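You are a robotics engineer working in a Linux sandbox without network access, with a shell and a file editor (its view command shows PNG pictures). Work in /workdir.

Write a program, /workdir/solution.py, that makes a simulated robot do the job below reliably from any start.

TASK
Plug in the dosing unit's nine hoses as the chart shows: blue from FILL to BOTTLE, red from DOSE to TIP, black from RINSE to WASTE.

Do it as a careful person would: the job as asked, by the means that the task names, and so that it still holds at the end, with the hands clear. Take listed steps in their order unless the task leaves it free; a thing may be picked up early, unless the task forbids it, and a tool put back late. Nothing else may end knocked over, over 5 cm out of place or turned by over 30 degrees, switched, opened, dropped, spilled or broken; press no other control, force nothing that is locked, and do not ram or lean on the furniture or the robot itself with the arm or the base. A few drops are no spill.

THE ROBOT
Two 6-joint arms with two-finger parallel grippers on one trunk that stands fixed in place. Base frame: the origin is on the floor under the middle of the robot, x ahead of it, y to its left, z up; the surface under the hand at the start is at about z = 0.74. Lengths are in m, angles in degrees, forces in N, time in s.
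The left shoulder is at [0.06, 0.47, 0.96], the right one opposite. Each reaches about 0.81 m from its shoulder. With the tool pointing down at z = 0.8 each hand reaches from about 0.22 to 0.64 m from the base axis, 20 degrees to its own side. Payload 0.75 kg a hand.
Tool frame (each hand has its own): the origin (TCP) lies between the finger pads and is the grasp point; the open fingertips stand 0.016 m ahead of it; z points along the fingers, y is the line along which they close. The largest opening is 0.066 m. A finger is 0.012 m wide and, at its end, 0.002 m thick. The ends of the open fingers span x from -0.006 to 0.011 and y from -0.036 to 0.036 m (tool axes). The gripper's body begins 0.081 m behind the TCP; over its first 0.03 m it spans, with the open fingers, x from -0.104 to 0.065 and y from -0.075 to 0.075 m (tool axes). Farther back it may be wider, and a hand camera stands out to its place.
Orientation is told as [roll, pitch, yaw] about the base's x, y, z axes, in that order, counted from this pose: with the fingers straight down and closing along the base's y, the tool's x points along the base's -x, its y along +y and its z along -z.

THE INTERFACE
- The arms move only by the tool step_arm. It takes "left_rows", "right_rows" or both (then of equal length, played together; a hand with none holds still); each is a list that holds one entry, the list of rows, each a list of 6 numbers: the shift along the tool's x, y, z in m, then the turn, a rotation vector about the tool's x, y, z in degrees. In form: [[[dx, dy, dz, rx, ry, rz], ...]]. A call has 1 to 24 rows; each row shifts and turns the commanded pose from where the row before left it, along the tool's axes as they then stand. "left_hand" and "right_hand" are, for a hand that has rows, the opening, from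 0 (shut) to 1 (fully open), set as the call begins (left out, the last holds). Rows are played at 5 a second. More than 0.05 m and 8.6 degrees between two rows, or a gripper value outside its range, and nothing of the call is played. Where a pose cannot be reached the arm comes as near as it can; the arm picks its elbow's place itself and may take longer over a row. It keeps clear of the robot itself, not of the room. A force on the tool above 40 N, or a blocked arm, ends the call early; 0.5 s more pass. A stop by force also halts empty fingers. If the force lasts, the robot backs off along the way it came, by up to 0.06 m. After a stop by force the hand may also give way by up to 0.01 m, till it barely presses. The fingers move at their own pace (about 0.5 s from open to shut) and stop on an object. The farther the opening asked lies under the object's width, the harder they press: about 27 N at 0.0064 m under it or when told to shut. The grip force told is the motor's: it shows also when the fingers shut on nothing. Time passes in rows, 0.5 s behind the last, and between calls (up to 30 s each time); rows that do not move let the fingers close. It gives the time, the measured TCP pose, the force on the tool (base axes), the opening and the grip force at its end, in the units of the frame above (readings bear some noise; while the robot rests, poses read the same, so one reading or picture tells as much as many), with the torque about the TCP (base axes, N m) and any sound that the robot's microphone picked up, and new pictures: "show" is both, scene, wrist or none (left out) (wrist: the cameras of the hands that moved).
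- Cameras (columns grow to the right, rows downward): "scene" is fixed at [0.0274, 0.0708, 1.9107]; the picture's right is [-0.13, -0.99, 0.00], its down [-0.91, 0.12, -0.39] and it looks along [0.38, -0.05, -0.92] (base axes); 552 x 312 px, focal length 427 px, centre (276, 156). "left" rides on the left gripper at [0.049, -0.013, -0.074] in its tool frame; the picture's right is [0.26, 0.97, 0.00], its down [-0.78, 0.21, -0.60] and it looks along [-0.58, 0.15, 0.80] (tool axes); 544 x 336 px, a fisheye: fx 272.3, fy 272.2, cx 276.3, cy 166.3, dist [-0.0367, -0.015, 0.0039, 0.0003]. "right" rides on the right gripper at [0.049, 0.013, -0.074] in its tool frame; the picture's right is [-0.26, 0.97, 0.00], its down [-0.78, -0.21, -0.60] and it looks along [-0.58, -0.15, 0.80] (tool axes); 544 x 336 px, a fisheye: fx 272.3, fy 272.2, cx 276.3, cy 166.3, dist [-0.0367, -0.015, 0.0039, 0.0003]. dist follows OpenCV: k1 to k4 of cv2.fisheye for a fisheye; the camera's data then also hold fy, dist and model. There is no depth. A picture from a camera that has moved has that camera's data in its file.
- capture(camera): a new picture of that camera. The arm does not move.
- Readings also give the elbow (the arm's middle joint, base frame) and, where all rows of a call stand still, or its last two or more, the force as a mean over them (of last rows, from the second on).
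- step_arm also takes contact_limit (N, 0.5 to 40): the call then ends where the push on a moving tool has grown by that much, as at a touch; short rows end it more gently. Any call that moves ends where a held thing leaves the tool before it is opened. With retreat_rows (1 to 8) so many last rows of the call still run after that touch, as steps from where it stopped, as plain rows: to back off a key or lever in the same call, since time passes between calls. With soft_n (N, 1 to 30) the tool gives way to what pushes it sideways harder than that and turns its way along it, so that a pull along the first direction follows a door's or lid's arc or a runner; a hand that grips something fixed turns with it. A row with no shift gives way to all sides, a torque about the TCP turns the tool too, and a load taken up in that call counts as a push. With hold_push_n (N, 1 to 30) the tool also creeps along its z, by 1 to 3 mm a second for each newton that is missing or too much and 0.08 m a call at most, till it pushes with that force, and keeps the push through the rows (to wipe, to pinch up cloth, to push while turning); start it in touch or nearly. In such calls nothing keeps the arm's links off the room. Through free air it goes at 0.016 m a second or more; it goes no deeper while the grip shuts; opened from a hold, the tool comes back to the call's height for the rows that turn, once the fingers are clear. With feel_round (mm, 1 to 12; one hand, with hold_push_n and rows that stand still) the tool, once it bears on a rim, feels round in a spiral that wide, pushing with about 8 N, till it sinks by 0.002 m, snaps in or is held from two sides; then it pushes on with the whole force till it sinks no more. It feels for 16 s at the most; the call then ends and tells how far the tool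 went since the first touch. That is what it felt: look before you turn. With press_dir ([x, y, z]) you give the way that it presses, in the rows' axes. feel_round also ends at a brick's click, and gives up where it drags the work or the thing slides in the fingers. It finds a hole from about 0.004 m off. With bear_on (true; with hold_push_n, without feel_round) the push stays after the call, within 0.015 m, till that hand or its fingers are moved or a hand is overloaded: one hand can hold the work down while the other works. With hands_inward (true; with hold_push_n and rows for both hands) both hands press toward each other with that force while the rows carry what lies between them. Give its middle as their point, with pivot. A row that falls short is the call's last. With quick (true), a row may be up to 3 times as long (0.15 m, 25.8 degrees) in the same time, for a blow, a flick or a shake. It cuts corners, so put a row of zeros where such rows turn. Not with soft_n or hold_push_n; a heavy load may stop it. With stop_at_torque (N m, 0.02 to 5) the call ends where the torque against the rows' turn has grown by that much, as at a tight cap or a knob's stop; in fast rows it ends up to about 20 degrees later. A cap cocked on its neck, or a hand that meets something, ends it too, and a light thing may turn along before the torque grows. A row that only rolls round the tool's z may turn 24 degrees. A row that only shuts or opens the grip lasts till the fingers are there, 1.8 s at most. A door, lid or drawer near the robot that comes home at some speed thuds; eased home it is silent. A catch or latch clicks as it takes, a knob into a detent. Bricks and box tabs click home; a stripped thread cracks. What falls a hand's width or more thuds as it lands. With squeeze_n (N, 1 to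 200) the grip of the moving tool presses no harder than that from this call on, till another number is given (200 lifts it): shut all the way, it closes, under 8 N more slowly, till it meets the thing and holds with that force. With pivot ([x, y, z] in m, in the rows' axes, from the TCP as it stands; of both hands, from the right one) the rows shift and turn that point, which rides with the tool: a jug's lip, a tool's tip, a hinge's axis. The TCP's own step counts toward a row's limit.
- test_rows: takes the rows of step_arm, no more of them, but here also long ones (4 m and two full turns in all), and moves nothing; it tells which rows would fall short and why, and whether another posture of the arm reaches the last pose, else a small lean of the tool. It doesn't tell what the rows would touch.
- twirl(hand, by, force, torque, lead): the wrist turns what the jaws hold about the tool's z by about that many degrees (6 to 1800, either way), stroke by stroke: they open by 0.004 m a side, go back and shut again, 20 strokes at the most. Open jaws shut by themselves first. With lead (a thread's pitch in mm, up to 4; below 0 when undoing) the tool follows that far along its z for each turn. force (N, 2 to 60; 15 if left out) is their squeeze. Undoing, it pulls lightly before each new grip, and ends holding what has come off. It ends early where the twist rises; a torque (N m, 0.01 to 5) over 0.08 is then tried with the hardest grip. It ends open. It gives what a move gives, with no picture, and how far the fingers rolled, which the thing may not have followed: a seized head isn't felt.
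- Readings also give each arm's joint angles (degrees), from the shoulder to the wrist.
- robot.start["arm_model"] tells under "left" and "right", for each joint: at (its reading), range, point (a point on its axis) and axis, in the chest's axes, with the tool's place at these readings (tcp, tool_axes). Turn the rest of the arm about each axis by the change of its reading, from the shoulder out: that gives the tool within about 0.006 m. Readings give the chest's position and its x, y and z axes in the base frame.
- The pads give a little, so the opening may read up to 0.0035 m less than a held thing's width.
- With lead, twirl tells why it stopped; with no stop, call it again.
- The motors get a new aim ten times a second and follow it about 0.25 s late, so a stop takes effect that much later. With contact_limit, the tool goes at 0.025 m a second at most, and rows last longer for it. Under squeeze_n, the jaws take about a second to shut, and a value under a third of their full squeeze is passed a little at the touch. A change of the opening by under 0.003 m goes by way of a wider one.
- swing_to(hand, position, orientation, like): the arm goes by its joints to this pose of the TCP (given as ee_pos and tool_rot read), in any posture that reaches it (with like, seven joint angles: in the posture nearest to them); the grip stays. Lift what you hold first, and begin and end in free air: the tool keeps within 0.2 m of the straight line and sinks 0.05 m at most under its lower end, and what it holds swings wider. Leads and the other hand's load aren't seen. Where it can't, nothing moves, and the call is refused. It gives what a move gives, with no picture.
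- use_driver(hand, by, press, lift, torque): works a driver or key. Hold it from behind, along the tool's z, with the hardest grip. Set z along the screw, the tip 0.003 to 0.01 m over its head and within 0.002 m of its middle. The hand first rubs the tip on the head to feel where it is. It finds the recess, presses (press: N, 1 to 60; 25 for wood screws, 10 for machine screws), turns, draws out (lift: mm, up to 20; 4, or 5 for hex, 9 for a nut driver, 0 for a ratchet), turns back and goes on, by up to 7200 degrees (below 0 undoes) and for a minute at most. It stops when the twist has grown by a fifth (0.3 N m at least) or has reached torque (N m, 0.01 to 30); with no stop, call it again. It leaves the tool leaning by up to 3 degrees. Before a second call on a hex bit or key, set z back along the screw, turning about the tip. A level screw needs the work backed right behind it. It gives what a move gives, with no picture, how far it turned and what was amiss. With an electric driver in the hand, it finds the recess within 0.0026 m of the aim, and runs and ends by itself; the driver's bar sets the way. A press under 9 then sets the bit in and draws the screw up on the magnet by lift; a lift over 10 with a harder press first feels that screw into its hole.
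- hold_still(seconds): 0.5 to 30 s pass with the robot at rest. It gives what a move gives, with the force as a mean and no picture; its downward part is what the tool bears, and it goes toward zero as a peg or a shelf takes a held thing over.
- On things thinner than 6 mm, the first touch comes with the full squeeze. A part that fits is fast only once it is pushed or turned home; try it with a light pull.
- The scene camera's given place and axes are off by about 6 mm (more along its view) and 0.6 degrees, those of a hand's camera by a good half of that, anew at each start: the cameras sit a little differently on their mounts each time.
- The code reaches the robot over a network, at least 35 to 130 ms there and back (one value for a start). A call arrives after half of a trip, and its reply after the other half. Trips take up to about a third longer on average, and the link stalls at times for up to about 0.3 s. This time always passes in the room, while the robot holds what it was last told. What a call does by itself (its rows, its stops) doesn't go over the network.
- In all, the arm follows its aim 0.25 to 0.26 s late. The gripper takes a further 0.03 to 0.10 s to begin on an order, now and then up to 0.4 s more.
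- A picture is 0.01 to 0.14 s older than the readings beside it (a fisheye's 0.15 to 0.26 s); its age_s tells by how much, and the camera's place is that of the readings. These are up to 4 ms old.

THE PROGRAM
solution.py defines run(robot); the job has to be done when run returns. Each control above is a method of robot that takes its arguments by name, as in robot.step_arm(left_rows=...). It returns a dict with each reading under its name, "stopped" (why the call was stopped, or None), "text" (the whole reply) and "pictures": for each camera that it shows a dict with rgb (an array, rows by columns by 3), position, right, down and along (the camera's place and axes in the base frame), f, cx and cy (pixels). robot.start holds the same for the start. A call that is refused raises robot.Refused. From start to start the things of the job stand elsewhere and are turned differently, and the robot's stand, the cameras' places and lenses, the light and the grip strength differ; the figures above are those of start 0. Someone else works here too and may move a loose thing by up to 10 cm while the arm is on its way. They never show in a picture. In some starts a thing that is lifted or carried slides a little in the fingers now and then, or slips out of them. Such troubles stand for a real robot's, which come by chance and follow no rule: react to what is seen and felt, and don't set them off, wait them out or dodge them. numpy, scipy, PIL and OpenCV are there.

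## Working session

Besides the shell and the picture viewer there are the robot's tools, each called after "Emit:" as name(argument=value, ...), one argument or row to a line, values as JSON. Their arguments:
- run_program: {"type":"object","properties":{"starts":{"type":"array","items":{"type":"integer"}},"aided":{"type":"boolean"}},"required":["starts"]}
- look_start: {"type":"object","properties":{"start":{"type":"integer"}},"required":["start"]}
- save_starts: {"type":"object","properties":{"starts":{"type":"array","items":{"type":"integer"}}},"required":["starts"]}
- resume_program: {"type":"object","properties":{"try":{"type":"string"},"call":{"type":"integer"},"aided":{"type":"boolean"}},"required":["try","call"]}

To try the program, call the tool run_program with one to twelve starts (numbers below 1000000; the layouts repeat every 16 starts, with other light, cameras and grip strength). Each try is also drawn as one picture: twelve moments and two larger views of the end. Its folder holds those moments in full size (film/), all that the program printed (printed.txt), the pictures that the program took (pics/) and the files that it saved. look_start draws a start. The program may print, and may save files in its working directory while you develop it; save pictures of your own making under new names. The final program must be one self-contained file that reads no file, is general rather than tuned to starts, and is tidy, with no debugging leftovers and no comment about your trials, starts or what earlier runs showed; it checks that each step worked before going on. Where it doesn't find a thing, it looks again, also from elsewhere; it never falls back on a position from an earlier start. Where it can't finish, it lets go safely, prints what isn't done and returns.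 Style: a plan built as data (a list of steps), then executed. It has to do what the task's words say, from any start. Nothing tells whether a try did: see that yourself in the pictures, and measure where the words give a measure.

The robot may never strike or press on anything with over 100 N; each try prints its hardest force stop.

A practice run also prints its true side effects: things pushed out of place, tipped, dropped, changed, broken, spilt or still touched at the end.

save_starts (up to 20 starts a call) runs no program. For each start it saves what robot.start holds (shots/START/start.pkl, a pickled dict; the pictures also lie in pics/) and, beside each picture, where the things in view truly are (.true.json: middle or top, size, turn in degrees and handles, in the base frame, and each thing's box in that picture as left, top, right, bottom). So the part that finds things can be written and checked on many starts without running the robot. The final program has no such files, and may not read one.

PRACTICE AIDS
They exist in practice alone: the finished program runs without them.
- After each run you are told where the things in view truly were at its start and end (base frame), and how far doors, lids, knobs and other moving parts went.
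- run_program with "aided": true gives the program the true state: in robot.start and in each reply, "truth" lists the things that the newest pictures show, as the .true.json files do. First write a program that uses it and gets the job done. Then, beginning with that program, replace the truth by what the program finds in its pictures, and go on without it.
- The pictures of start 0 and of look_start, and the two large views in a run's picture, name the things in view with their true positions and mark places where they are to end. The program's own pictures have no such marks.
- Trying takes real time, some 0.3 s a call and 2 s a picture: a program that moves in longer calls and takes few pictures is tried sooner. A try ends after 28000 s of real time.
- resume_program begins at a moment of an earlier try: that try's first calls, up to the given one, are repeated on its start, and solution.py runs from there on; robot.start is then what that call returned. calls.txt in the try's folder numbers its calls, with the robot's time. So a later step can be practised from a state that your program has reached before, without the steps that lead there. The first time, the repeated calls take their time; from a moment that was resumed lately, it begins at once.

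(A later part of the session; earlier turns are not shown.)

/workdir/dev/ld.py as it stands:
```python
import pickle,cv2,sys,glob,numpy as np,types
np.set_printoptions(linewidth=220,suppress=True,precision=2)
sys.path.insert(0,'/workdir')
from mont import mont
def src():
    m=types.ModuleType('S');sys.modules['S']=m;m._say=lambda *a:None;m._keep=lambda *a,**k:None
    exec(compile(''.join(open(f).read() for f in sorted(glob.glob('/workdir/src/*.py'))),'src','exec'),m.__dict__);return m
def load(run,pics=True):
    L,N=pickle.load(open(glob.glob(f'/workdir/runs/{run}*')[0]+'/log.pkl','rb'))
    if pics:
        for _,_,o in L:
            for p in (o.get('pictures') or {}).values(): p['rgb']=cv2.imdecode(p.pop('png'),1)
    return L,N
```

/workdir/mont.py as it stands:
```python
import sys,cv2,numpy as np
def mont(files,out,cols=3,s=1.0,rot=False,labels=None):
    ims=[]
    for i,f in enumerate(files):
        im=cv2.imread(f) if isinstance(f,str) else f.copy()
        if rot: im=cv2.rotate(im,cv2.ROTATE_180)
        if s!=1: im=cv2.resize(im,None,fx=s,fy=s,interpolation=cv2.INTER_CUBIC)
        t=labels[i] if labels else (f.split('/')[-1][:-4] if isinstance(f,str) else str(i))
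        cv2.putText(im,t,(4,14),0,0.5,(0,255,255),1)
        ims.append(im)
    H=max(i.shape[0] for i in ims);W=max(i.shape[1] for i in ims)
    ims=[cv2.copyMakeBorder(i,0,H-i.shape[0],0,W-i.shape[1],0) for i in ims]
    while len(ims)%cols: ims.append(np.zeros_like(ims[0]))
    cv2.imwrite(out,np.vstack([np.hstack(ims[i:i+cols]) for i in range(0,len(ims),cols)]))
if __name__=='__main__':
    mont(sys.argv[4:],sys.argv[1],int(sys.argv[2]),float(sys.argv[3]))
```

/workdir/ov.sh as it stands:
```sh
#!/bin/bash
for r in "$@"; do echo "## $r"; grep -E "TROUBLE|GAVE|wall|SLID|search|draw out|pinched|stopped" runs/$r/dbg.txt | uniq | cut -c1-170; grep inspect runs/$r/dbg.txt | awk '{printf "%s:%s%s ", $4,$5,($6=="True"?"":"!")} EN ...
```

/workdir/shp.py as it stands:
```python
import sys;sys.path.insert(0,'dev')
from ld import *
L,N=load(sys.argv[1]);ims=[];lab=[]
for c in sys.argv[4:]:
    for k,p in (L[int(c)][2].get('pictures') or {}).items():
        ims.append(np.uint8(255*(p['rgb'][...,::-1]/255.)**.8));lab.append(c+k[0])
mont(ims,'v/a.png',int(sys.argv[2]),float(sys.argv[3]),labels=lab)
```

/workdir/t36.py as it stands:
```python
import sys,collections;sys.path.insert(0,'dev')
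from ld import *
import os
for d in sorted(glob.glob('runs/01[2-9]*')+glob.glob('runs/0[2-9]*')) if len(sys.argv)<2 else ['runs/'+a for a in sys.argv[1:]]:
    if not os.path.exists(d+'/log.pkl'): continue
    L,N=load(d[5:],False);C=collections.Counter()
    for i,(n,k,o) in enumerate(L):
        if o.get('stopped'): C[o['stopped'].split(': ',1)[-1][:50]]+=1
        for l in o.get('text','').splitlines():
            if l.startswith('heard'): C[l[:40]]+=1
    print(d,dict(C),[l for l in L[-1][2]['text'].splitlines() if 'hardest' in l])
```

Emit:
run_program(
  starts=[46,34,37,35,44,41,33,42],
)

```text
start 46: the program ran to its end; ended at 1606 s after 766 calls; force stops 0; side effects: none; picture: runs/021_start46/film.png
truly, at the start (base frame, m): blue hose middle [0.539, 0.157, 0.743]; blue hose plug middle [0.419, 0.144, 0.746], turned 151.0 degrees; blue hose plug middle [0.659, 0.163, 0.746], turned -129.0 degrees; blue hose middle [0.506, -0.424, 0.743]; blue hose plug middle [0.395, -0.379, 0.746], turned 130.0 degrees; blue hose plug middle [0.618, -0.469, 0.746], turned 163.0 degrees; blue hose middle [0.481, 0.349, 0.743]; blue hose plug middle [0.361, 0.348, 0.746], turned 166.0 degrees; blue hose plug middle [0.601, 0.35, 0.746], turned -160.0 degrees; red hose middle [0.515, -0.541, 0.743]; red hose plug middle [0.396, -0.526, 0.746], turned 167.0 degrees; red hose plug middle [0.635, -0.556, 0.746], turned -176.0 degrees; red hose middle [0.461, 0.237, 0.743]; red hose plug middle [0.341, 0.238, 0.746], turned 173.0 degrees; red hose plug middle [0.581, 0.234, 0.746], turned -170.0 degrees; red hose middle [0.393, -0.263, 0.743]
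truly, at the end (base frame, m): blue hose middle [0.379, 0.069, 0.797]; blue hose plug middle [0.413, 0.041, 0.775], turned 96.0 degrees; blue hose plug middle [0.468, 0.075, 0.832], turned -86.0 degrees; blue hose middle [0.394, -0.211, 0.806]; blue hose plug middle [0.413, -0.225, 0.776], turned -89.0 degrees; blue hose plug middle [0.468, -0.157, 0.832], turned -88.0 degrees; blue hose middle [0.384, -0.027, 0.794]; blue hose plug middle [0.413, -0.041, 0.776], turned -92.0 degrees; blue hose plug middle [0.468, -0.041, 0.831], turned -88.0 degrees; red hose middle [0.383, -0.102, 0.797]; red hose plug middle [0.413, -0.109, 0.776], turned -94.0 degrees; red hose plug middle [0.468, -0.075, 0.832], turned 91.0 degrees; red hose middle [0.386, 0.075, 0.8]; red hose plug middle [0.468, 0.041, 0.831], turned 91.0 degrees; red hose plug middle [0.413, 0.075, 0.776], turned 85.0 degrees; red hose middle [0.38, -0.203, 0.798]
black hose into ALKALI RINSE: the fingers did not get round the plug
black hose into ALKALI RINSE: the fingers did not get round the plug
black hose into ALKALI RINSE: no black plug lies where it can be taken
black hose into ALKALI RINSE: no black plug lies where it can be taken
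All nine hoses are plugged in.

start 34: the program ran to its end; ended at 1050 s after 641 calls; force stops 0; side effects: none; picture: runs/021_start34/film.png
truly, at the start (base frame, m): blue hose middle [0.376, 0.152, 0.743]; blue hose plug middle [0.255, 0.158, 0.746], turned 162.0 degrees; blue hose plug middle [0.496, 0.145, 0.746], turned -164.0 degrees; blue hose middle [0.456, -0.309, 0.743]; blue hose plug middle [0.34, -0.279, 0.746], turned 151.0 degrees; blue hose plug middle [0.573, -0.339, 0.746], turned -175.0 degrees; blue hose middle [0.451, 0.316, 0.743]; blue hose plug middle [0.332, 0.296, 0.746], turned 6.0 degrees; blue hose plug middle [0.569, 0.334, 0.746], turned -57.0 degrees; red hose middle [0.481, -0.544, 0.743]; red hose plug middle [0.364, -0.516, 0.746], turned 160.0 degrees; red hose plug middle [0.598, -0.572, 0.746], turned 177.0 degrees; red hose middle [0.476, 0.212, 0.746]; red hose plug middle [0.387, 0.291, 0.747], turned 55.0 degrees; red hose plug middle [0.583, 0.161, 0.746], turned -156.0 degrees; red hose middle [0.47, -0.355, 0.743]
truly, at the end (base frame, m): blue hose middle [0.38, 0.069, 0.796]; blue hose plug middle [0.413, 0.041, 0.776], turned 150.0 degrees; blue hose plug middle [0.468, 0.075, 0.832], turned -87.0 degrees; blue hose middle [0.386, -0.203, 0.803]; blue hose plug middle [0.413, -0.225, 0.776], turned -167.0 degrees; blue hose plug middle [0.468, -0.157, 0.832], turned 88.0 degrees; blue hose middle [0.382, -0.029, 0.795]; blue hose plug middle [0.413, -0.041, 0.775], turned 109.0 degrees; blue hose plug middle [0.468, -0.041, 0.832], turned -89.0 degrees; red hose middle [0.38, -0.204, 0.8]; red hose plug middle [0.413, -0.191, 0.775], turned 94.0 degrees; red hose plug middle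 [0.468, -0.191, 0.831], turned 89.0 degrees; red hose middle [0.388, 0.077, 0.8]; red hose plug middle [0.413, 0.075, 0.776], turned 92.0 degrees; red hose plug middle [0.468, 0.041, 0.832], turned 13.0 degrees; red hose middle [0.382, -0.105, 0.803]
All nine hoses are plugged in.

start 37: the program ran to its end; ended at 1386 s after 710 calls; force stops 0; side effects: none; picture: runs/021_start37/film.png
truly, at the start (base frame, m): blue hose middle [0.44, 0.134, 0.743]; blue hose plug middle [0.325, 0.099, 0.746], turned -177.0 degrees; blue hose plug middle [0.555, 0.169, 0.746], turned -144.0 degrees; blue hose middle [0.474, -0.392, 0.743]; blue hose plug middle [0.363, -0.345, 0.746], turned -174.0 degrees; blue hose plug middle [0.582, -0.445, 0.746], turned -136.0 degrees; blue hose middle [0.425, 0.352, 0.743]; blue hose plug middle [0.307, 0.328, 0.746], turned 177.0 degrees; blue hose plug middle [0.543, 0.374, 0.746], turned -150.0 degrees; red hose middle [0.49, -0.545, 0.743]; red hose plug middle [0.376, -0.509, 0.746], turned 156.0 degrees; red hose plug middle [0.605, -0.582, 0.746], turned 173.0 degrees; red hose middle [0.479, 0.271, 0.743]; red hose plug middle [0.361, 0.252, 0.746], turned -177.0 degrees; red hose plug middle [0.598, 0.29, 0.746], turned -160.0 degrees; red hose middle [0.446, -0.267, 0.743]
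truly, at the end (base frame, m): blue hose middle [0.38, 0.07, 0.797]; blue hose plug middle [0.413, 0.041, 0.776], turned 126.0 degrees; blue hose plug middle [0.468, 0.075, 0.831], turned -86.0 degrees; blue hose middle [0.376, -0.154, 0.786]; blue hose plug middle [0.391, -0.153, 0.747], turned -122.0 degrees; blue hose plug middle [0.468, -0.157, 0.831], turned 87.0 degrees; blue hose middle [0.383, -0.029, 0.794]; blue hose plug middle [0.413, -0.041, 0.775], turned 111.0 degrees; blue hose plug middle [0.468, -0.041, 0.832], turned -90.0 degrees; red hose middle [0.382, -0.105, 0.802]; red hose plug middle [0.413, -0.109, 0.776], turned -91.0 degrees; red hose plug middle [0.468, -0.075, 0.832], turned -72.0 degrees; red hose middle [0.392, 0.079, 0.808]; red hose plug middle [0.468, 0.041, 0.832], turned 91.0 degrees; red hose plug middle [0.413, 0.075, 0.776], turned 179.0 degrees; red hose middle [0.381, -0.207, 0.798]
red hose into HARDNESS TIP: no red plug lies where it can be taken
red hose into HARDNESS TIP: no red plug lies where it can be taken
red hose into HARDNESS TIP: no red hose lies where it can be taken
red hose into HARDNESS TIP: no red plug lies where it can be taken
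red hose into HARDNESS TIP: no red plug lies where it can be taken
red hose into HARDNESS TIP: no red hose lies where it can be taken
red hose into HARDNESS TIP: no red plug lies where it can be taken
red hose into HARDNESS TIP: no red plug lies where it can be taken
Not done: blue hose into HARDNESS BOTTLE, black hose into HARDNESS RINSE

start 35: the program ran to its end; ended at 1053 s after 633 calls; force stops 0; side effects: none; picture: runs/021_start35/film.png
truly, at the start (base frame, m): blue hose middle [0.461, 0.146, 0.743]; blue hose plug middle [0.348, 0.106, 0.746], turned -175.0 degrees; blue hose plug middle [0.575, 0.186, 0.746], turned -141.0 degrees; blue hose middle [0.472, -0.358, 0.743]; blue hose plug middle [0.353, -0.345, 0.746], turned 140.0 degrees; blue hose plug middle [0.59, -0.378, 0.746], turned -164.0 degrees; blue hose middle [0.373, 0.296, 0.743]; blue hose plug middle [0.254, 0.282, 0.746], turned 172.0 degrees; blue hose plug middle [0.493, 0.308, 0.746], turned -155.0 degrees; red hose middle [0.407, -0.508, 0.743]; red hose plug middle [0.289, -0.485, 0.746], turned 162.0 degrees; red hose plug middle [0.525, -0.531, 0.746], turned 180.0 degrees; red hose middle [0.348, 0.255, 0.743]; red hose plug middle [0.228, 0.245, 0.746], turned 178.0 degrees; red hose plug middle [0.468, 0.265, 0.746], turned -164.0 degrees; red hose middle [0.404, -0.327, 0.743]
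truly, at the end (base frame, m): blue hose middle [0.381, 0.075, 0.798]; blue hose plug middle [0.413, 0.041, 0.775], turned 151.0 degrees; blue hose plug middle [0.468, 0.075, 0.831], turned -31.0 degrees; blue hose middle [0.385, -0.201, 0.804]; blue hose plug middle [0.413, -0.225, 0.776], turned -127.0 degrees; blue hose plug middle [0.468, -0.157, 0.832], turned 89.0 degrees; blue hose middle [0.381, -0.03, 0.796]; blue hose plug middle [0.468, -0.041, 0.832], turned 92.0 degrees; blue hose plug middle [0.413, -0.041, 0.776], turned -82.0 degrees; red hose middle [0.381, -0.207, 0.8]; red hose plug middle [0.468, -0.191, 0.831], turned -95.0 degrees; red hose plug middle [0.413, -0.191, 0.776], turned -5.0 degrees; red hose middle [0.382, 0.07, 0.8]; red hose plug middle [0.468, 0.041, 0.831], turned 114.0 degrees; red hose plug middle [0.413, 0.075, 0.776], turned -91.0 degrees; red hose middle [0.384, -0.106, 0.802]
All nine hoses are plugged in.

start 44: the program ran to its end; ended at 1154 s after 696 calls; force stops 0; side effects: none; picture: runs/021_start44/film.png
truly, at the start (base frame, m): blue hose middle [0.51, 0.188, 0.744]; blue hose plug middle [0.399, 0.141, 0.747], turned -156.0 degrees; blue hose plug middle [0.623, 0.231, 0.746], turned -71.0 degrees; blue hose middle [0.47, -0.384, 0.743]; blue hose plug middle [0.351, -0.367, 0.746], turned 157.0 degrees; blue hose plug middle [0.589, -0.402, 0.746], turned -169.0 degrees; blue hose middle [0.494, 0.275, 0.743]; blue hose plug middle [0.374, 0.271, 0.746], turned 145.0 degrees; blue hose plug middle [0.614, 0.279, 0.746], turned -153.0 degrees; red hose middle [0.381, -0.509, 0.743]; red hose plug middle [0.261, -0.513, 0.746], turned 176.0 degrees; red hose plug middle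 [0.501, -0.505, 0.746], turned -167.0 degrees; red hose middle [0.426, 0.264, 0.744]; red hose plug middle [0.306, 0.252, 0.746], turned -90.0 degrees; red hose plug middle [0.546, 0.275, 0.75], turned 87.0 degrees; red hose middle [0.415, -0.264, 0.743]
truly, at the end (base frame, m): blue hose middle [0.379, 0.069, 0.799]; blue hose plug middle [0.468, 0.075, 0.832], turned 92.0 degrees; blue hose plug middle [0.413, 0.041, 0.776], turned 74.0 degrees; blue hose middle [0.382, -0.18, 0.809]; blue hose plug middle [0.413, -0.225, 0.776], turned -50.0 degrees; blue hose plug middle [0.468, -0.157, 0.832], turned 90.0 degrees; blue hose middle [0.381, -0.03, 0.796]; blue hose plug middle [0.468, -0.041, 0.832], turned 91.0 degrees; blue hose plug middle [0.413, -0.041, 0.776], turned -87.0 degrees; red hose middle [0.384, -0.105, 0.802]; red hose plug middle [0.468, -0.075, 0.832], turned -93.0 degrees; red hose plug middle [0.413, -0.109, 0.775], turned 60.0 degrees; red hose middle [0.386, 0.076, 0.803]; red hose plug middle [0.413, 0.075, 0.776], turned 90.0 degrees; red hose plug middle [0.468, 0.041, 0.832], turned 89.0 degrees; red hose middle [0.382, -0.205, 0.796]
black hose into ALKALI RINSE: the fingers did not get round the plug
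All nine hoses are plugged in.

start 41: the program ran to its end; ended at 1111 s after 657 calls; force stops 0; side effects: none; picture: runs/021_start41/film.png
truly, at the start (base frame, m): blue hose middle [0.43, 0.101, 0.743]; blue hose plug middle [0.311, 0.081, 0.746], turned 175.0 degrees; blue hose plug middle [0.548, 0.121, 0.746], turned -151.0 degrees; blue hose middle [0.389, -0.411, 0.743]; blue hose plug middle [0.269, -0.417, 0.746], turned 168.0 degrees; blue hose plug middle [0.509, -0.405, 0.746], turned -158.0 degrees; blue hose middle [0.411, 0.28, 0.743]; blue hose plug middle [0.293, 0.307, 0.746], turned 152.0 degrees; blue hose plug middle [0.528, 0.253, 0.746], turned -174.0 degrees; red hose middle [0.406, -0.529, 0.743]; red hose plug middle [0.286, -0.531, 0.746], turned -179.0 degrees; red hose middle [0.511, 0.102, 0.743]; red hose plug middle [0.393, 0.078, 0.746], turned -175.0 degrees; red hose plug middle [0.629, 0.126, 0.746], turned -158.0 degrees; red hose middle [0.406, -0.334, 0.743]; red hose plug middle [0.285, -0.331, 0.746], turned 172.0 degrees
truly, at the end (base frame, m): blue hose middle [0.38, 0.021, 0.799]; blue hose plug middle [0.468, 0.025, 0.832], turned 90.0 degrees; blue hose plug middle [0.413, -0.009, 0.776], turned 90.0 degrees; blue hose middle [0.384, -0.242, 0.815]; blue hose plug middle [0.413, -0.275, 0.776], turned -91.0 degrees; blue hose plug middle [0.468, -0.207, 0.832], turned 91.0 degrees; blue hose middle [0.382, -0.08, 0.795]; blue hose plug middle [0.468, -0.091, 0.831], turned 93.0 degrees; blue hose plug middle [0.413, -0.091, 0.776], turned -89.0 degrees; red hose middle [0.387, -0.157, 0.799]; red hose plug middle [0.468, -0.125, 0.831], turned -93.0 degrees; red hose plug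 middle [0.413, -0.159, 0.776], turned 65.0 degrees; red hose middle [0.386, 0.024, 0.8]; red hose plug middle [0.468, -0.009, 0.832], turned 90.0 degrees; red hose plug middle [0.413, 0.025, 0.776], turned 81.0 degrees; red hose middle [0.379, -0.252, 0.8]
All nine hoses are plugged in.

start 33: the program ran to its end; ended at 1050 s after 632 calls; force stops 0; side effects: none; picture: runs/021_start33/film.png
truly, at the start (base frame, m): blue hose middle [0.352, 0.137, 0.743]; blue hose plug middle [0.233, 0.118, 0.746], turned 174.0 degrees; blue hose plug middle [0.471, 0.155, 0.746], turned -152.0 degrees; blue hose middle [0.495, -0.36, 0.743]; blue hose plug middle [0.378, -0.335, 0.746], turned 153.0 degrees; blue hose plug middle [0.613, -0.386, 0.746], turned -173.0 degrees; blue hose middle [0.49, 0.366, 0.743]; blue hose plug middle [0.371, 0.35, 0.746], turned 173.0 degrees; blue hose plug middle [0.609, 0.382, 0.746], turned -153.0 degrees; red hose middle [0.437, -0.487, 0.743]; red hose plug middle [0.317, -0.489, 0.746], turned 174.0 degrees; red hose plug middle [0.557, -0.485, 0.746], turned -168.0 degrees; red hose middle [0.367, 0.28, 0.743]; red hose plug middle [0.247, 0.288, 0.746], turned 170.0 degrees; red hose plug middle [0.487, 0.273, 0.746], turned -173.0 degrees; red hose middle [0.405, -0.303, 0.743]
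truly, at the end (base frame, m): blue hose middle [0.379, 0.069, 0.797]; blue hose plug middle [0.468, 0.075, 0.831], turned 96.0 degrees; blue hose plug middle [0.413, 0.041, 0.776], turned 85.0 degrees; blue hose middle [0.391, -0.207, 0.802]; blue hose plug middle [0.413, -0.225, 0.776], turned -130.0 degrees; blue hose plug middle [0.468, -0.157, 0.832], turned 88.0 degrees; blue hose middle [0.384, -0.027, 0.793]; blue hose plug middle [0.413, -0.041, 0.775], turned 111.0 degrees; blue hose plug middle [0.468, -0.041, 0.831], turned -89.0 degrees; red hose middle [0.385, -0.108, 0.799]; red hose plug middle [0.468, -0.075, 0.831], turned -92.0 degrees; red hose plug middle [0.413, -0.109, 0.776], turned 30.0 degrees; red hose middle [0.385, 0.073, 0.799]; red hose plug middle [0.468, 0.041, 0.832], turned 92.0 degrees; red hose plug middle [0.413, 0.075, 0.775], turned -55.0 degrees; red hose middle [0.38, -0.203, 0.798]
All nine hoses are plugged in.

start 42: the program ran to its end; ended at 1033 s after 632 calls; force stops 0; side effects: none; picture: runs/021_start42/film.png
truly, at the start (base frame, m): blue hose middle [0.409, 0.122, 0.743]; blue hose plug middle [0.29, 0.109, 0.746], turned 172.0 degrees; blue hose plug middle [0.529, 0.134, 0.746], turned -155.0 degrees; blue hose middle [0.453, -0.395, 0.743]; blue hose plug middle [0.334, -0.379, 0.746], turned 158.0 degrees; blue hose plug middle [0.572, -0.411, 0.746], turned -168.0 degrees; blue hose middle [0.511, 0.252, 0.743]; blue hose plug middle [0.403, 0.305, 0.746], turned 143.0 degrees; blue hose plug middle [0.624, 0.213, 0.746], turned 141.0 degrees; red hose middle [0.477, -0.536, 0.743]; red hose plug middle [0.357, -0.538, 0.746], turned 175.0 degrees; red hose plug middle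 [0.597, -0.534, 0.746], turned -168.0 degrees; red hose middle [0.455, 0.173, 0.743]; red hose plug middle [0.334, 0.174, 0.746], turned 173.0 degrees; red hose plug middle [0.575, 0.172, 0.746], turned -170.0 degrees; red hose middle [0.489, -0.29, 0.743]
truly, at the end (base frame, m): blue hose middle [0.383, -0.028, 0.794]; blue hose plug middle [0.413, -0.041, 0.775], turned 116.0 degrees; blue hose plug middle [0.468, -0.041, 0.832], turned -90.0 degrees; blue hose middle [0.388, -0.204, 0.803]; blue hose plug middle [0.468, -0.157, 0.832], turned -91.0 degrees; blue hose plug middle [0.413, -0.225, 0.775], turned 56.0 degrees; blue hose middle [0.381, 0.069, 0.793]; blue hose plug middle [0.413, 0.041, 0.776], turned 129.0 degrees; blue hose plug middle [0.468, 0.075, 0.831], turned -87.0 degrees; red hose middle [0.384, -0.106, 0.799]; red hose plug middle [0.468, -0.075, 0.832], turned -96.0 degrees; red hose plug middle [0.413, -0.109, 0.775], turned 60.0 degrees; red hose middle [0.389, 0.078, 0.799]; red hose plug middle [0.468, 0.041, 0.831], turned 92.0 degrees; red hose plug middle [0.413, 0.075, 0.776], turned -89.0 degrees; red hose middle [0.379, -0.202, 0.799]
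black hose into ALKALI WASTE: the right hand does not hold a plug
All nine hoses are plugged in.
```

```bash
cd /workdir; ./ov.sh 021_start37 021_start46 021_start44 021_start42 | cut -c1-150 | grep -v SLID; python3 t36.py 021_start37 021_start46 021_start44 021_start42 021_start41 021_start33 021_start34 021_start35| cut -c1-200
```

```text
## 021_start37
[62 149.6] search
[168 320.3] search
[262 469.9] search
[263 473.4] search
[264 477.3] search
[265 480.9] search
[266 484.8] search
[267 489.4] search
[268 492.8] search
[269 497.0] search
[270 501.2] search
[271 505.2] search
[272 510.1] TROUBLE no red plug lies where it can be taken
[307 566.3] search
[308 570.0] search
[309 573.9] search
[310 577.4] search
[311 581.2] search
[312 585.7] search
[313 589.2] search
[314 593.5] search
[315 597.7] search
[316 601.6] search
[317 606.3] TROUBLE no red plug lies where it can be taken
[318 611.1] TROUBLE no red hose lies where it can be taken
[580 1026.5] search
[581 1029.5] search
[582 1033.8] search
[583 1038.0] search
[584 1042.5] search
[585 1047.3] search
[586 1051.2] search
[587 1055.8] search
[588 1060.3] search
[589 1064.7] search
[590 1070.0] TROUBLE no red plug lies where it can be taken
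[590 1070.0] search
[591 1074.1] search
[592 1078.4] search
[593 1082.4] search
[594 1086.7] search
[595 1091.5] search
[596 1095.3] search
[597 1099.9] search
[598 1104.5] search
[599 1109.0] search
[600 1114.1] TROUBLE no red plug lies where it can be taken
[600 1114.1] TROUBLE no red hose lies where it can be taken
[605 1134.3] search
[606 1137.3] search
[607 1141.5] search
[608 1145.5] search
[609 1149.8] search
[610 1154.5] search
[611 1158.3] search
[612 1162.9] search
[613 1167.4] search
[614 1171.8] search
[615 1177.0] TROUBLE no red plug lies where it can be taken
[615 1177.0] search
[616 1181.2] search
[617 1185.4] search
[618 1189.4] search
[619 1193.6] search
[620 1198.3] search
[621 1202.0] search
[622 1206.6] search
[623 1211.1] search
[624 1215.4] search
[625 1220.6] TROUBLE no red plug lies where it can be taken
[626 1225.4] draw out [ -35.37 -165.51  -16.73] -26.2 [-112.64 -233.56   -8.73] 103.36
[639 1239.5]   pinched 2.4
[676 1313.7] search
[710 1385.7] wall 1985.54 cpu 106.75
0:0.29 1:0.21 2:0.45 9:0.25 10:0.28 11:0.54 3:0.21 4:0.46 5:0.06 12:0.17 13:0.2 14:0.54 6:0.44 7:0.58! 8:0.2 15:0.25 16:0.95! 17:0.53 0:0.27 1:0.17 2:
## 021_start46
[57 147.2] search
[165 326.8] search
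[199 379.5] search
[205 396.3] TROUBLE the fingers did not get round the plug
[216 424.1] TROUBLE the fingers did not get round the plug
[224 445.1] search
[225 449.2] search
[228 464.6] search
[231 479.4] search
[234 493.1] search
[235 496.7] search
[237 505.1] search
[238 509.0] search
[239 512.6] search
[242 525.0] search
[246 540.9] search
[250 556.5] search
[252 564.4] search
[253 568.6] search
[254 572.5] search
[257 587.6] TROUBLE no black plug lies where it can be taken
[257 587.6] search
[258 591.7] search
[261 606.9] search
[264 621.6] search
[267 635.2] search
[268 639.0] search
[270 647.5] search
[271 651.3] search
[272 654.8] search
[275 667.1] search
[277 675.0] search
[280 686.3] search
[282 694.1] search
[283 698.3] search
[284 702.1] search
[287 717.0] TROUBLE no black plug lies where it can be taken
[288 720.3] draw out [-160.29 -119.71  -18.  ] 63.71 [-113.71 -142.25  -10.  ] 97.92
[297 738.3]   pinched 2.2
[435 968.3] search
[559 1164.8] search
[633 1303.2] search
[639 1333.5] search
[642 1348.9] search
[645 1363.7] search
[648 1377.2] search
[649 1381.0] search
[652 1395.6] search
[653 1401.4] search
[654 1405.2] search
[656 1415.5] search
[657 1421.3] search
[658 1425.2] search
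[660 1435.8] search
[661 1441.8] search
[766 1605.9] wall 2081.14 cpu 95.96
0:0.24 1:0.23 2:0.41 9:0.24 10:0.18 11:0.55 3:0.21 4:0.42 5:0.23 12:0.12 13:0.23 14:0.53 6:0.41 7:0.18 8:0.04 15:0.24 16:0.25 17:0.59 
## 021_start44
[73 155.1] search
[190 341.3] search
[225 393.6] search
[231 411.7] TROUBLE the fingers did not get round the plug
[372 639.9] search
[374 647.2] search
[581 970.6] search
[696 1153.8] wall 1700.08 cpu 49.75
0:0.33 1:0.29 2:0.44 9:0.25 10:0.39 11:0.47 3:0.37 4:0.46 5:0.27 12:0.28 13:0.24 14:0.56 6:0.42 7:0.23 8:0.27 15:0.3 16:0.33 17:0.56 
## 021_start42
[60 142.8] search
[137 267.6] TROUBLE the right hand does not hold a plug
[307 523.8] search
[497 816.7] search
[533 878.1] search
[632 1033.4] wall 1657.8 cpu 47.36
0:0.36 1:0.15 2:0.42 9:0.24 10:0.23 11:0.64 3:0.23 4:0.44 5:0.25 12:0.1 13:0.23 14:0.49 6:0.43 7:0.0 8:0.13 15:0.3 16:0.15 17:0.61 
runs/021_start37 {'heard: snap': 18, 'heard: pop': 1, 'heard: pop, pop': 1} []
runs/021_start46 {'heard: snap': 18} []
runs/021_start44 {'heard: snap': 18} []
runs/021_start42 {'heard: snap': 18, 'heard: thud': 1} []
runs/021_start41 {'heard: snap': 18} []
runs/021_start33 {'heard: snap': 18} []
runs/021_start34 {'heard: snap': 18} []
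runs/021_start35 {'heard: snap': 18} []
```

View /workdir/runs/021_start37/film.png

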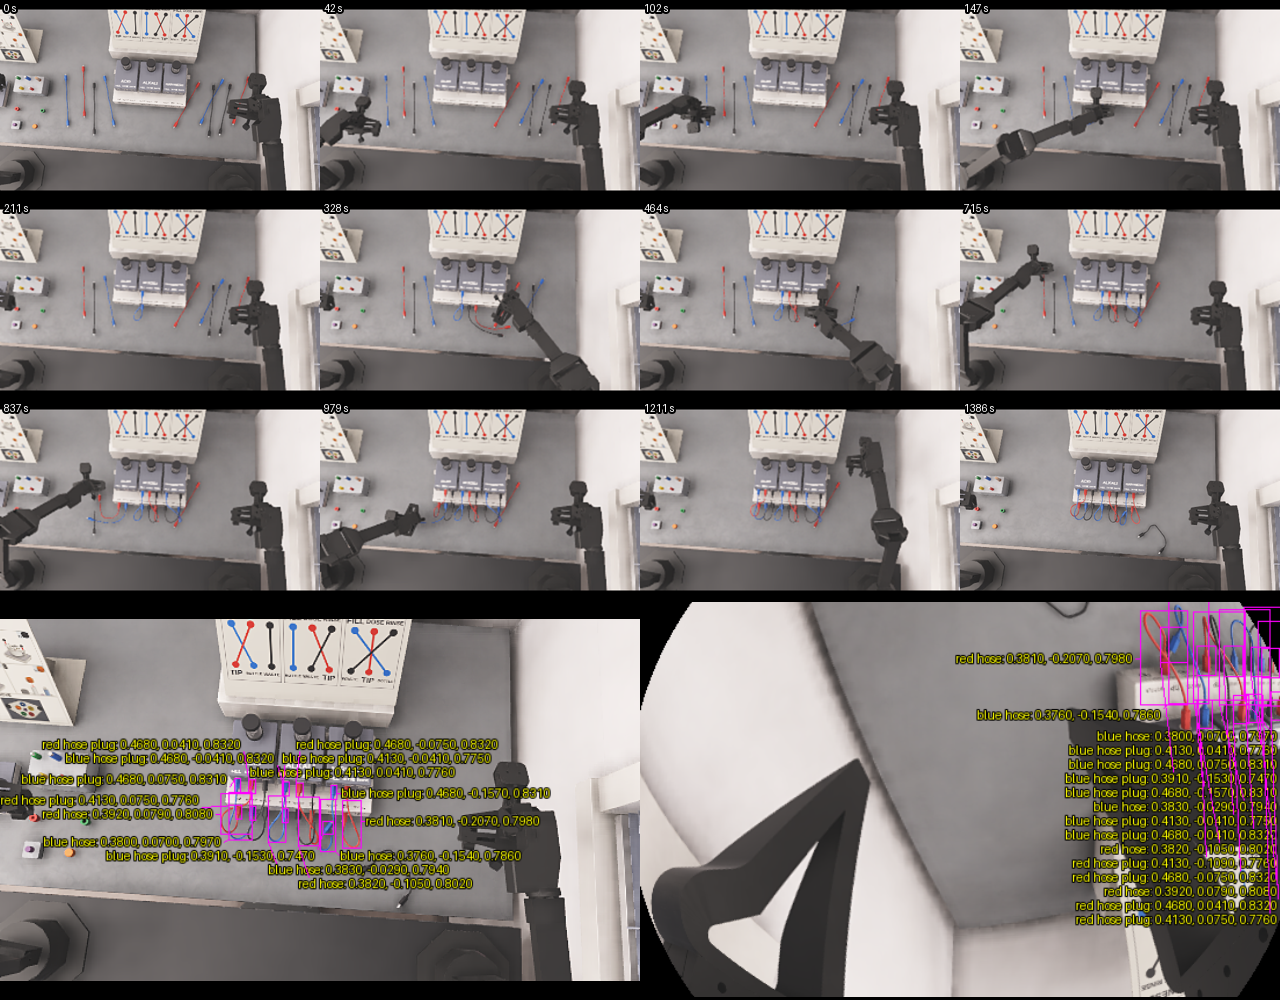

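```bash
cd /workdir; grep -E "=====|hover|plan" runs/021_start37/dbg.txt | cut -c1-330 | head -42; python3 shp.py 021_start37 3 0.95 262 263 264 265 307 308 580 625 626
```

```text
[26 87.7] plan [(3, 'blue', 'l'), (12, 'blue', 'l'), (5, 'red', 'r'), (4, 'black', 'r'), (13, 'red', 'r'), (14, 'black', 'r'), (8, 'blue', 'r'), (7, 'red', 'r'), (6, 'black', 'r'), (15, 'blue', 'r'), (16, 'red', 'r'), (17, 'black', 'r'), (0, 'red', 'l'), (1, 'blue', 'l'), (2, 'black', 'l'), (11, 'black', 'l'), (10, 'red', 'l'), 
[26 87.7] ===== blue hose into ALKALI BOTTLE left
[26 87.7] hover [-118.7   403.37  -28.  ] -168.66 pitch 0.0 cost 0.04 gap 32.0
[62 149.6] ===== blue hose into ALKALI FILL left
[64 157.1] hover [-108.57  212.37  -28.  ] 80.77 pitch 0.46 cost 1.57 gap 22.0
[102 211.3] ===== red hose into ALKALI TIP right
[102 211.3] hover [ -48.81 -434.02  -28.  ] 161.79 pitch 0.0 cost 0.93 gap 32.0
[136 267.7] ===== black hose into ALKALI WASTE right
[136 267.7] hover [ 130.79 -411.15  -28.  ] -11.08 pitch 0.12 cost 0.12 gap 32.0
[168 320.3] ===== red hose into ALKALI DOSE right
[170 327.6] hover [ -93.44 -199.64  -28.  ] -73.4 pitch 0.01 cost 0.07 gap 32.0
[198 369.2] ===== black hose into ALKALI RINSE right
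[198 369.2] hover [-137.25 -165.81  -28.  ] -97.02 pitch 0.97 cost 0.46 gap 32.0
[228 412.5] ===== blue hose into HARDNESS BOTTLE right
[228 412.5] hover [ -60.53 -268.14  -28.  ] 159.82 pitch 0.07 cost 0.04 gap 32.0
[262 469.9] ===== red hose into HARDNESS TIP right
[272 510.1] ===== black hose into HARDNESS WASTE right
[272 510.1] hover [ 116.97 -347.64  -28.  ] -10.21 pitch 0.29 cost 0.15 gap 32.0
[307 566.3] ===== red hose into HARDNESS TIP right
[318 611.1] ===== blue hose into HARDNESS FILL right
[318 611.1] hover [ -85.7  -328.33  -28.  ] -76.72 pitch 0.27 cost 0.04 gap 32.0
[346 653.4] ===== black hose into HARDNESS RINSE right
[346 653.4] hover [-139.16 -245.06  -28.  ] -98.66 pitch 0.55 cost 0.21 gap 32.0
[376 700.1] ===== red hose into ACID TIP left
[376 700.1] hover [170.87 365.89 -28.  ] 9.78 pitch 0.51 cost 0.14 gap 32.0
[414 760.1] ===== blue hose into ACID BOTTLE left
[414 760.1] hover [-100.4   173.33  -28.  ] -162.65 pitch 0.0 cost 1.88 gap 22.0
[449 819.2] ===== black hose into ACID WASTE left
[449 819.2] hover [ 86.24 297.11 -28.  ] 6.76 pitch 0.0 cost 0.1 gap 32.0
[484 873.5] ===== black hose into ACID RINSE left
[484 873.5] hover [-102.9  272.   -28. ] 17.13 pitch 0.0 cost 2.17 gap 22.0
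[485 877.5] hover [-139.08  244.08  -28.  ] 98.67 pitch 0.1 cost 0.32 gap 32.0
[517 926.5] ===== red hose into ACID DOSE left
[517 926.5] hover [ 23.19 258.25 -28.  ] 6.48 pitch 0.45 cost 1.85 gap 22.0
[547 968.5] ===== blue hose into ACID FILL left
[547 968.5] hover [-100.4  292.2  -28. ] 84.29 pitch 0.83 cost 0.07 gap 32.0
[580 1026.5] ===== red hose into HARDNESS TIP right
[590 1070.0] ===== red hose into HARDNESS TIP right
[605 1134.3] ===== red hose into HARDNESS TIP right
[615 1177.0] ===== red hose into HARDNESS TIP right
[645 1259.9] hover [-101.74 -305.11  -28.  ] -50.02 pitch 0.48 cost 0.03 gap 32.0
[676 1313.7] ===== red hose into HARDNESS DOSE right
```

View /workdir/v/a.png

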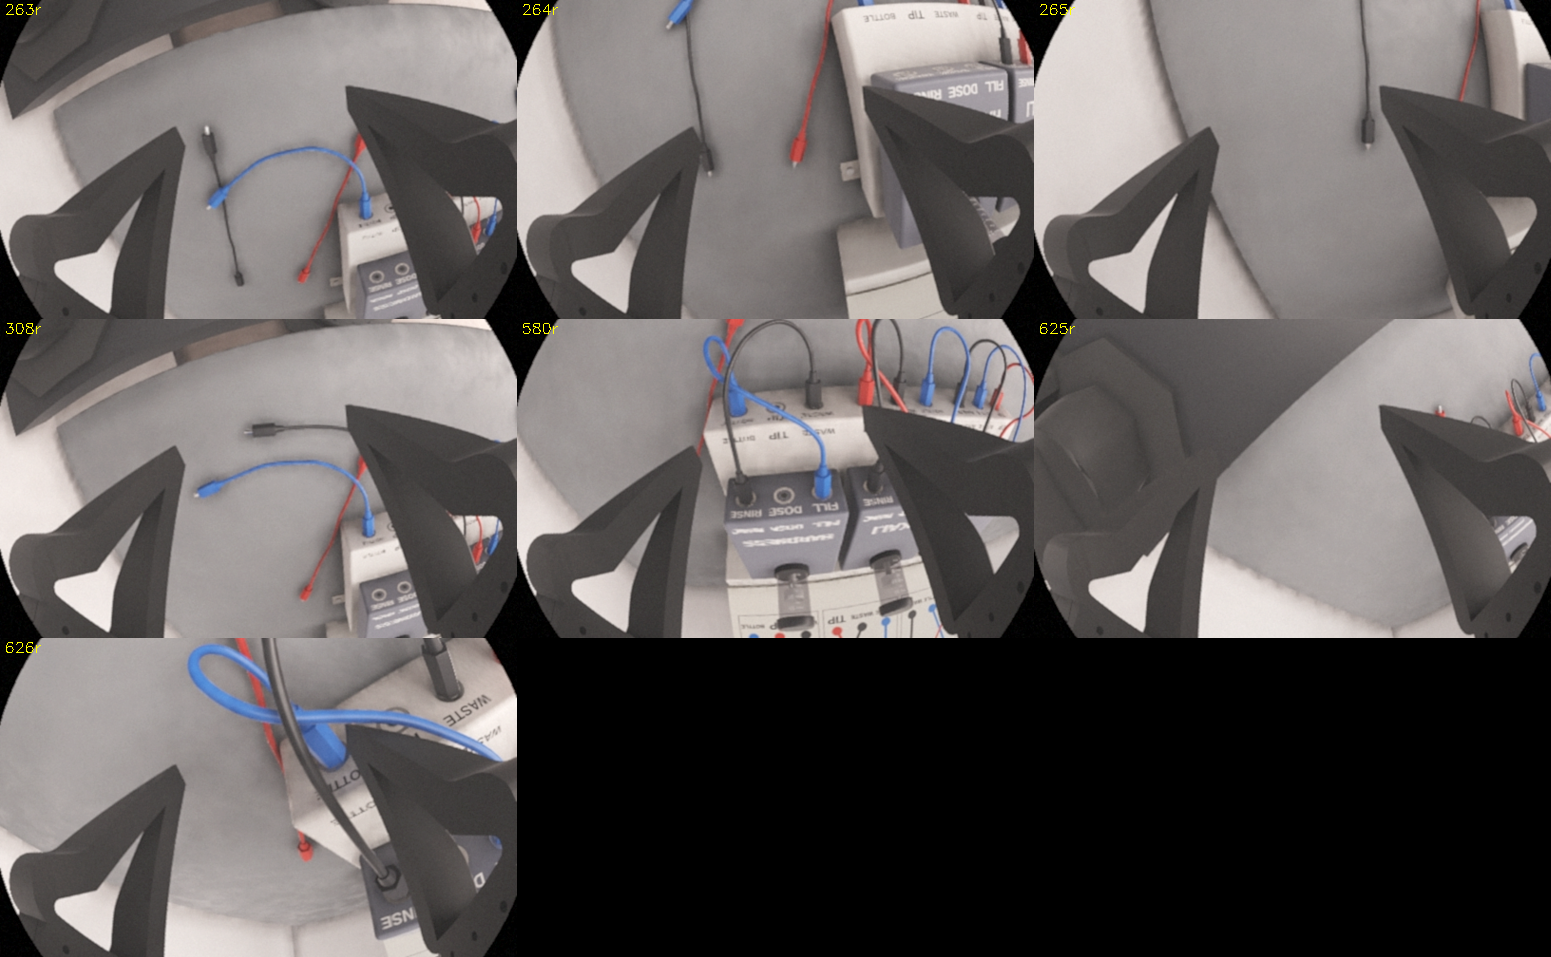

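```bash
cd /workdir; cat dev/state.py; cat t46.py; cat dev/ld.py; cat t26.py
```

```text
from ld import *
import re
def job_at(S,run,upto,side):
    """A Job with the bench replayed up to a call."""
    L,N=load(run)
    class R: start=L[0][2]
    job=S.Job(R); dbg=open(glob.glob(f'/workdir/runs/{run}*')[0]+'/dbg.txt').read()
    hand=job.hands[side=='right']
    last=[(c,k) for kind,c,k in N if kind=='look' and c<=upto and k['side']==side][-1]
    lead=[(c,k) for kind,c,k in N if kind=='lead' and c==last[0]][-1][1]
    hand.arm.note(L[last[0]][2]); hand.arm.offsets=lead['q']-hand.arm.reading
    job.calibration.unit=hand.arm.pose()@np.linalg.inv(last[1]['tool'])
    hand.arm.mount=np.linalg.inv(last[1]['tool'])@last[1]['pose']
    for kind,c,k in N:
        if kind=='look' and c<=upto: job.bench.update(S.Camera(dict(L[c][2]['pictures'][k['side']]),k['pose']),k['tool'],0.066,k['seated'])
    return job,hand,L,N
import sys;sys.path.insert(0,'dev')
from state import *
from t26 import drawbench,S
job,hand,L,N=job_at(S,'019_start28',734,'left')
job.seated={1:'blue'}; job.partners={1:9,9:1}
step=S.Step(hand,'blue',9,1,70*S.DEG)
c,sup=job.bench.trace(S.Plug('blue',0,0).set(S.seat(1,S.HOME_DEPTH))); print(sup, job.bench.at(job.bench.maps['blue'],c))
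_,rest=job.landing(step)
hose,pinch,down=job.pinch_for(step,rest)
print(pinch[:3,3]*1000,S.facing(pinch)/S.DEG,pinch[:3,2],down[:3,3]*1000,S.facing(down)/S.DEG)
cam=S.Camera(L[0][2]['pictures']['left'],S.raised(pinch,0.035)@hand.arm.mount); print(cam.project([pinch[:3,3]*[1,1,0]+[0,0,-0.03]]))
for a in np.arange(48,101,8)*S.DEG:
    chord=0.235-0.017*a*a; p=np.array([-0.013-chord*np.cos(a)-0.066*(a-44*S.DEG),chord*np.sin(a)-0.026,-0.028]); h=np.pi-1.36*a
    print(round(a/S.DEG),[round(1000*(0.219-d-S.norm(p-d*np.array([np.cos(h),np.sin(h),0])+0.034*S.X))) for d in (0,.03,.06,.08,.102)])
import pickle,cv2,sys,glob,numpy as np,types
np.set_printoptions(linewidth=220,suppress=True,precision=2)
sys.path.insert(0,'/workdir')
from mont import mont
def src():
    m=types.ModuleType('S');sys.modules['S']=m;m._say=lambda *a:None;m._keep=lambda *a,**k:None
    exec(compile(''.join(open(f).read() for f in sorted(glob.glob('/workdir/src/*.py'))),'src','exec'),m.__dict__);return m
def load(run,pics=True):
    L,N=pickle.load(open(glob.glob(f'/workdir/runs/{run}*')[0]+'/log.pkl','rb'))
    if pics:
        for _,_,o in L:
            for p in (o.get('pictures') or {}).values(): p['rgb']=cv2.imdecode(p.pop('png'),1)
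    return L,N
import sys,time;sys.path.insert(0,'dev')
from ld import *
S=src()
def drawbench(b,path=None):
    im=np.dstack([b.maps['blue'],b.maps['black']*0.8,b.maps['red']])*200+40*b.seen['black'][...,None];im=np.uint8(im.clip(0,255)).copy()
    for p in b.plugs:
        a,c=np.int32(b.cells(S.carried(p.pose,[[0,0,0],[.03,0,0]])));cv2.arrowedLine(im,tuple(map(int,a)),tuple(map(int,c)),(255,255,255),1)
    im=np.ascontiguousarray(im[::-1,::-1])
    for p in b.plugs:
        a=np.int32(b.cells(p.place));cv2.putText(im,'%d'%(p.score*100),(im.shape[1]-int(a[0])+5,im.shape[0]-int(a[1])),0,.4,(0,255,255))
    return im
if __name__=='__main__':
    ims=[];lab=[]
    for arg in sys.argv[1:]:
        run,*upto=arg.split(':');upto=list(map(int,upto))
        L,N=load(run);b=S.Bench();t=time.time()
        for kind,c,k in N:
            if kind=='look':
                while upto and c>upto[0]: ims.append(drawbench(b));lab.append(f'{run} {upto.pop(0)}')
                if not upto: break
                b.update(S.Camera(dict(L[c][2]['pictures'][k['side']]),k['pose']),k['tool'],0.066,k['seated'])
        if upto: ims.append(drawbench(b));lab.append(f'{run} end')
        print(time.time()-t)
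    mont(ims,'v/a.png',2,1,labels=lab)
```

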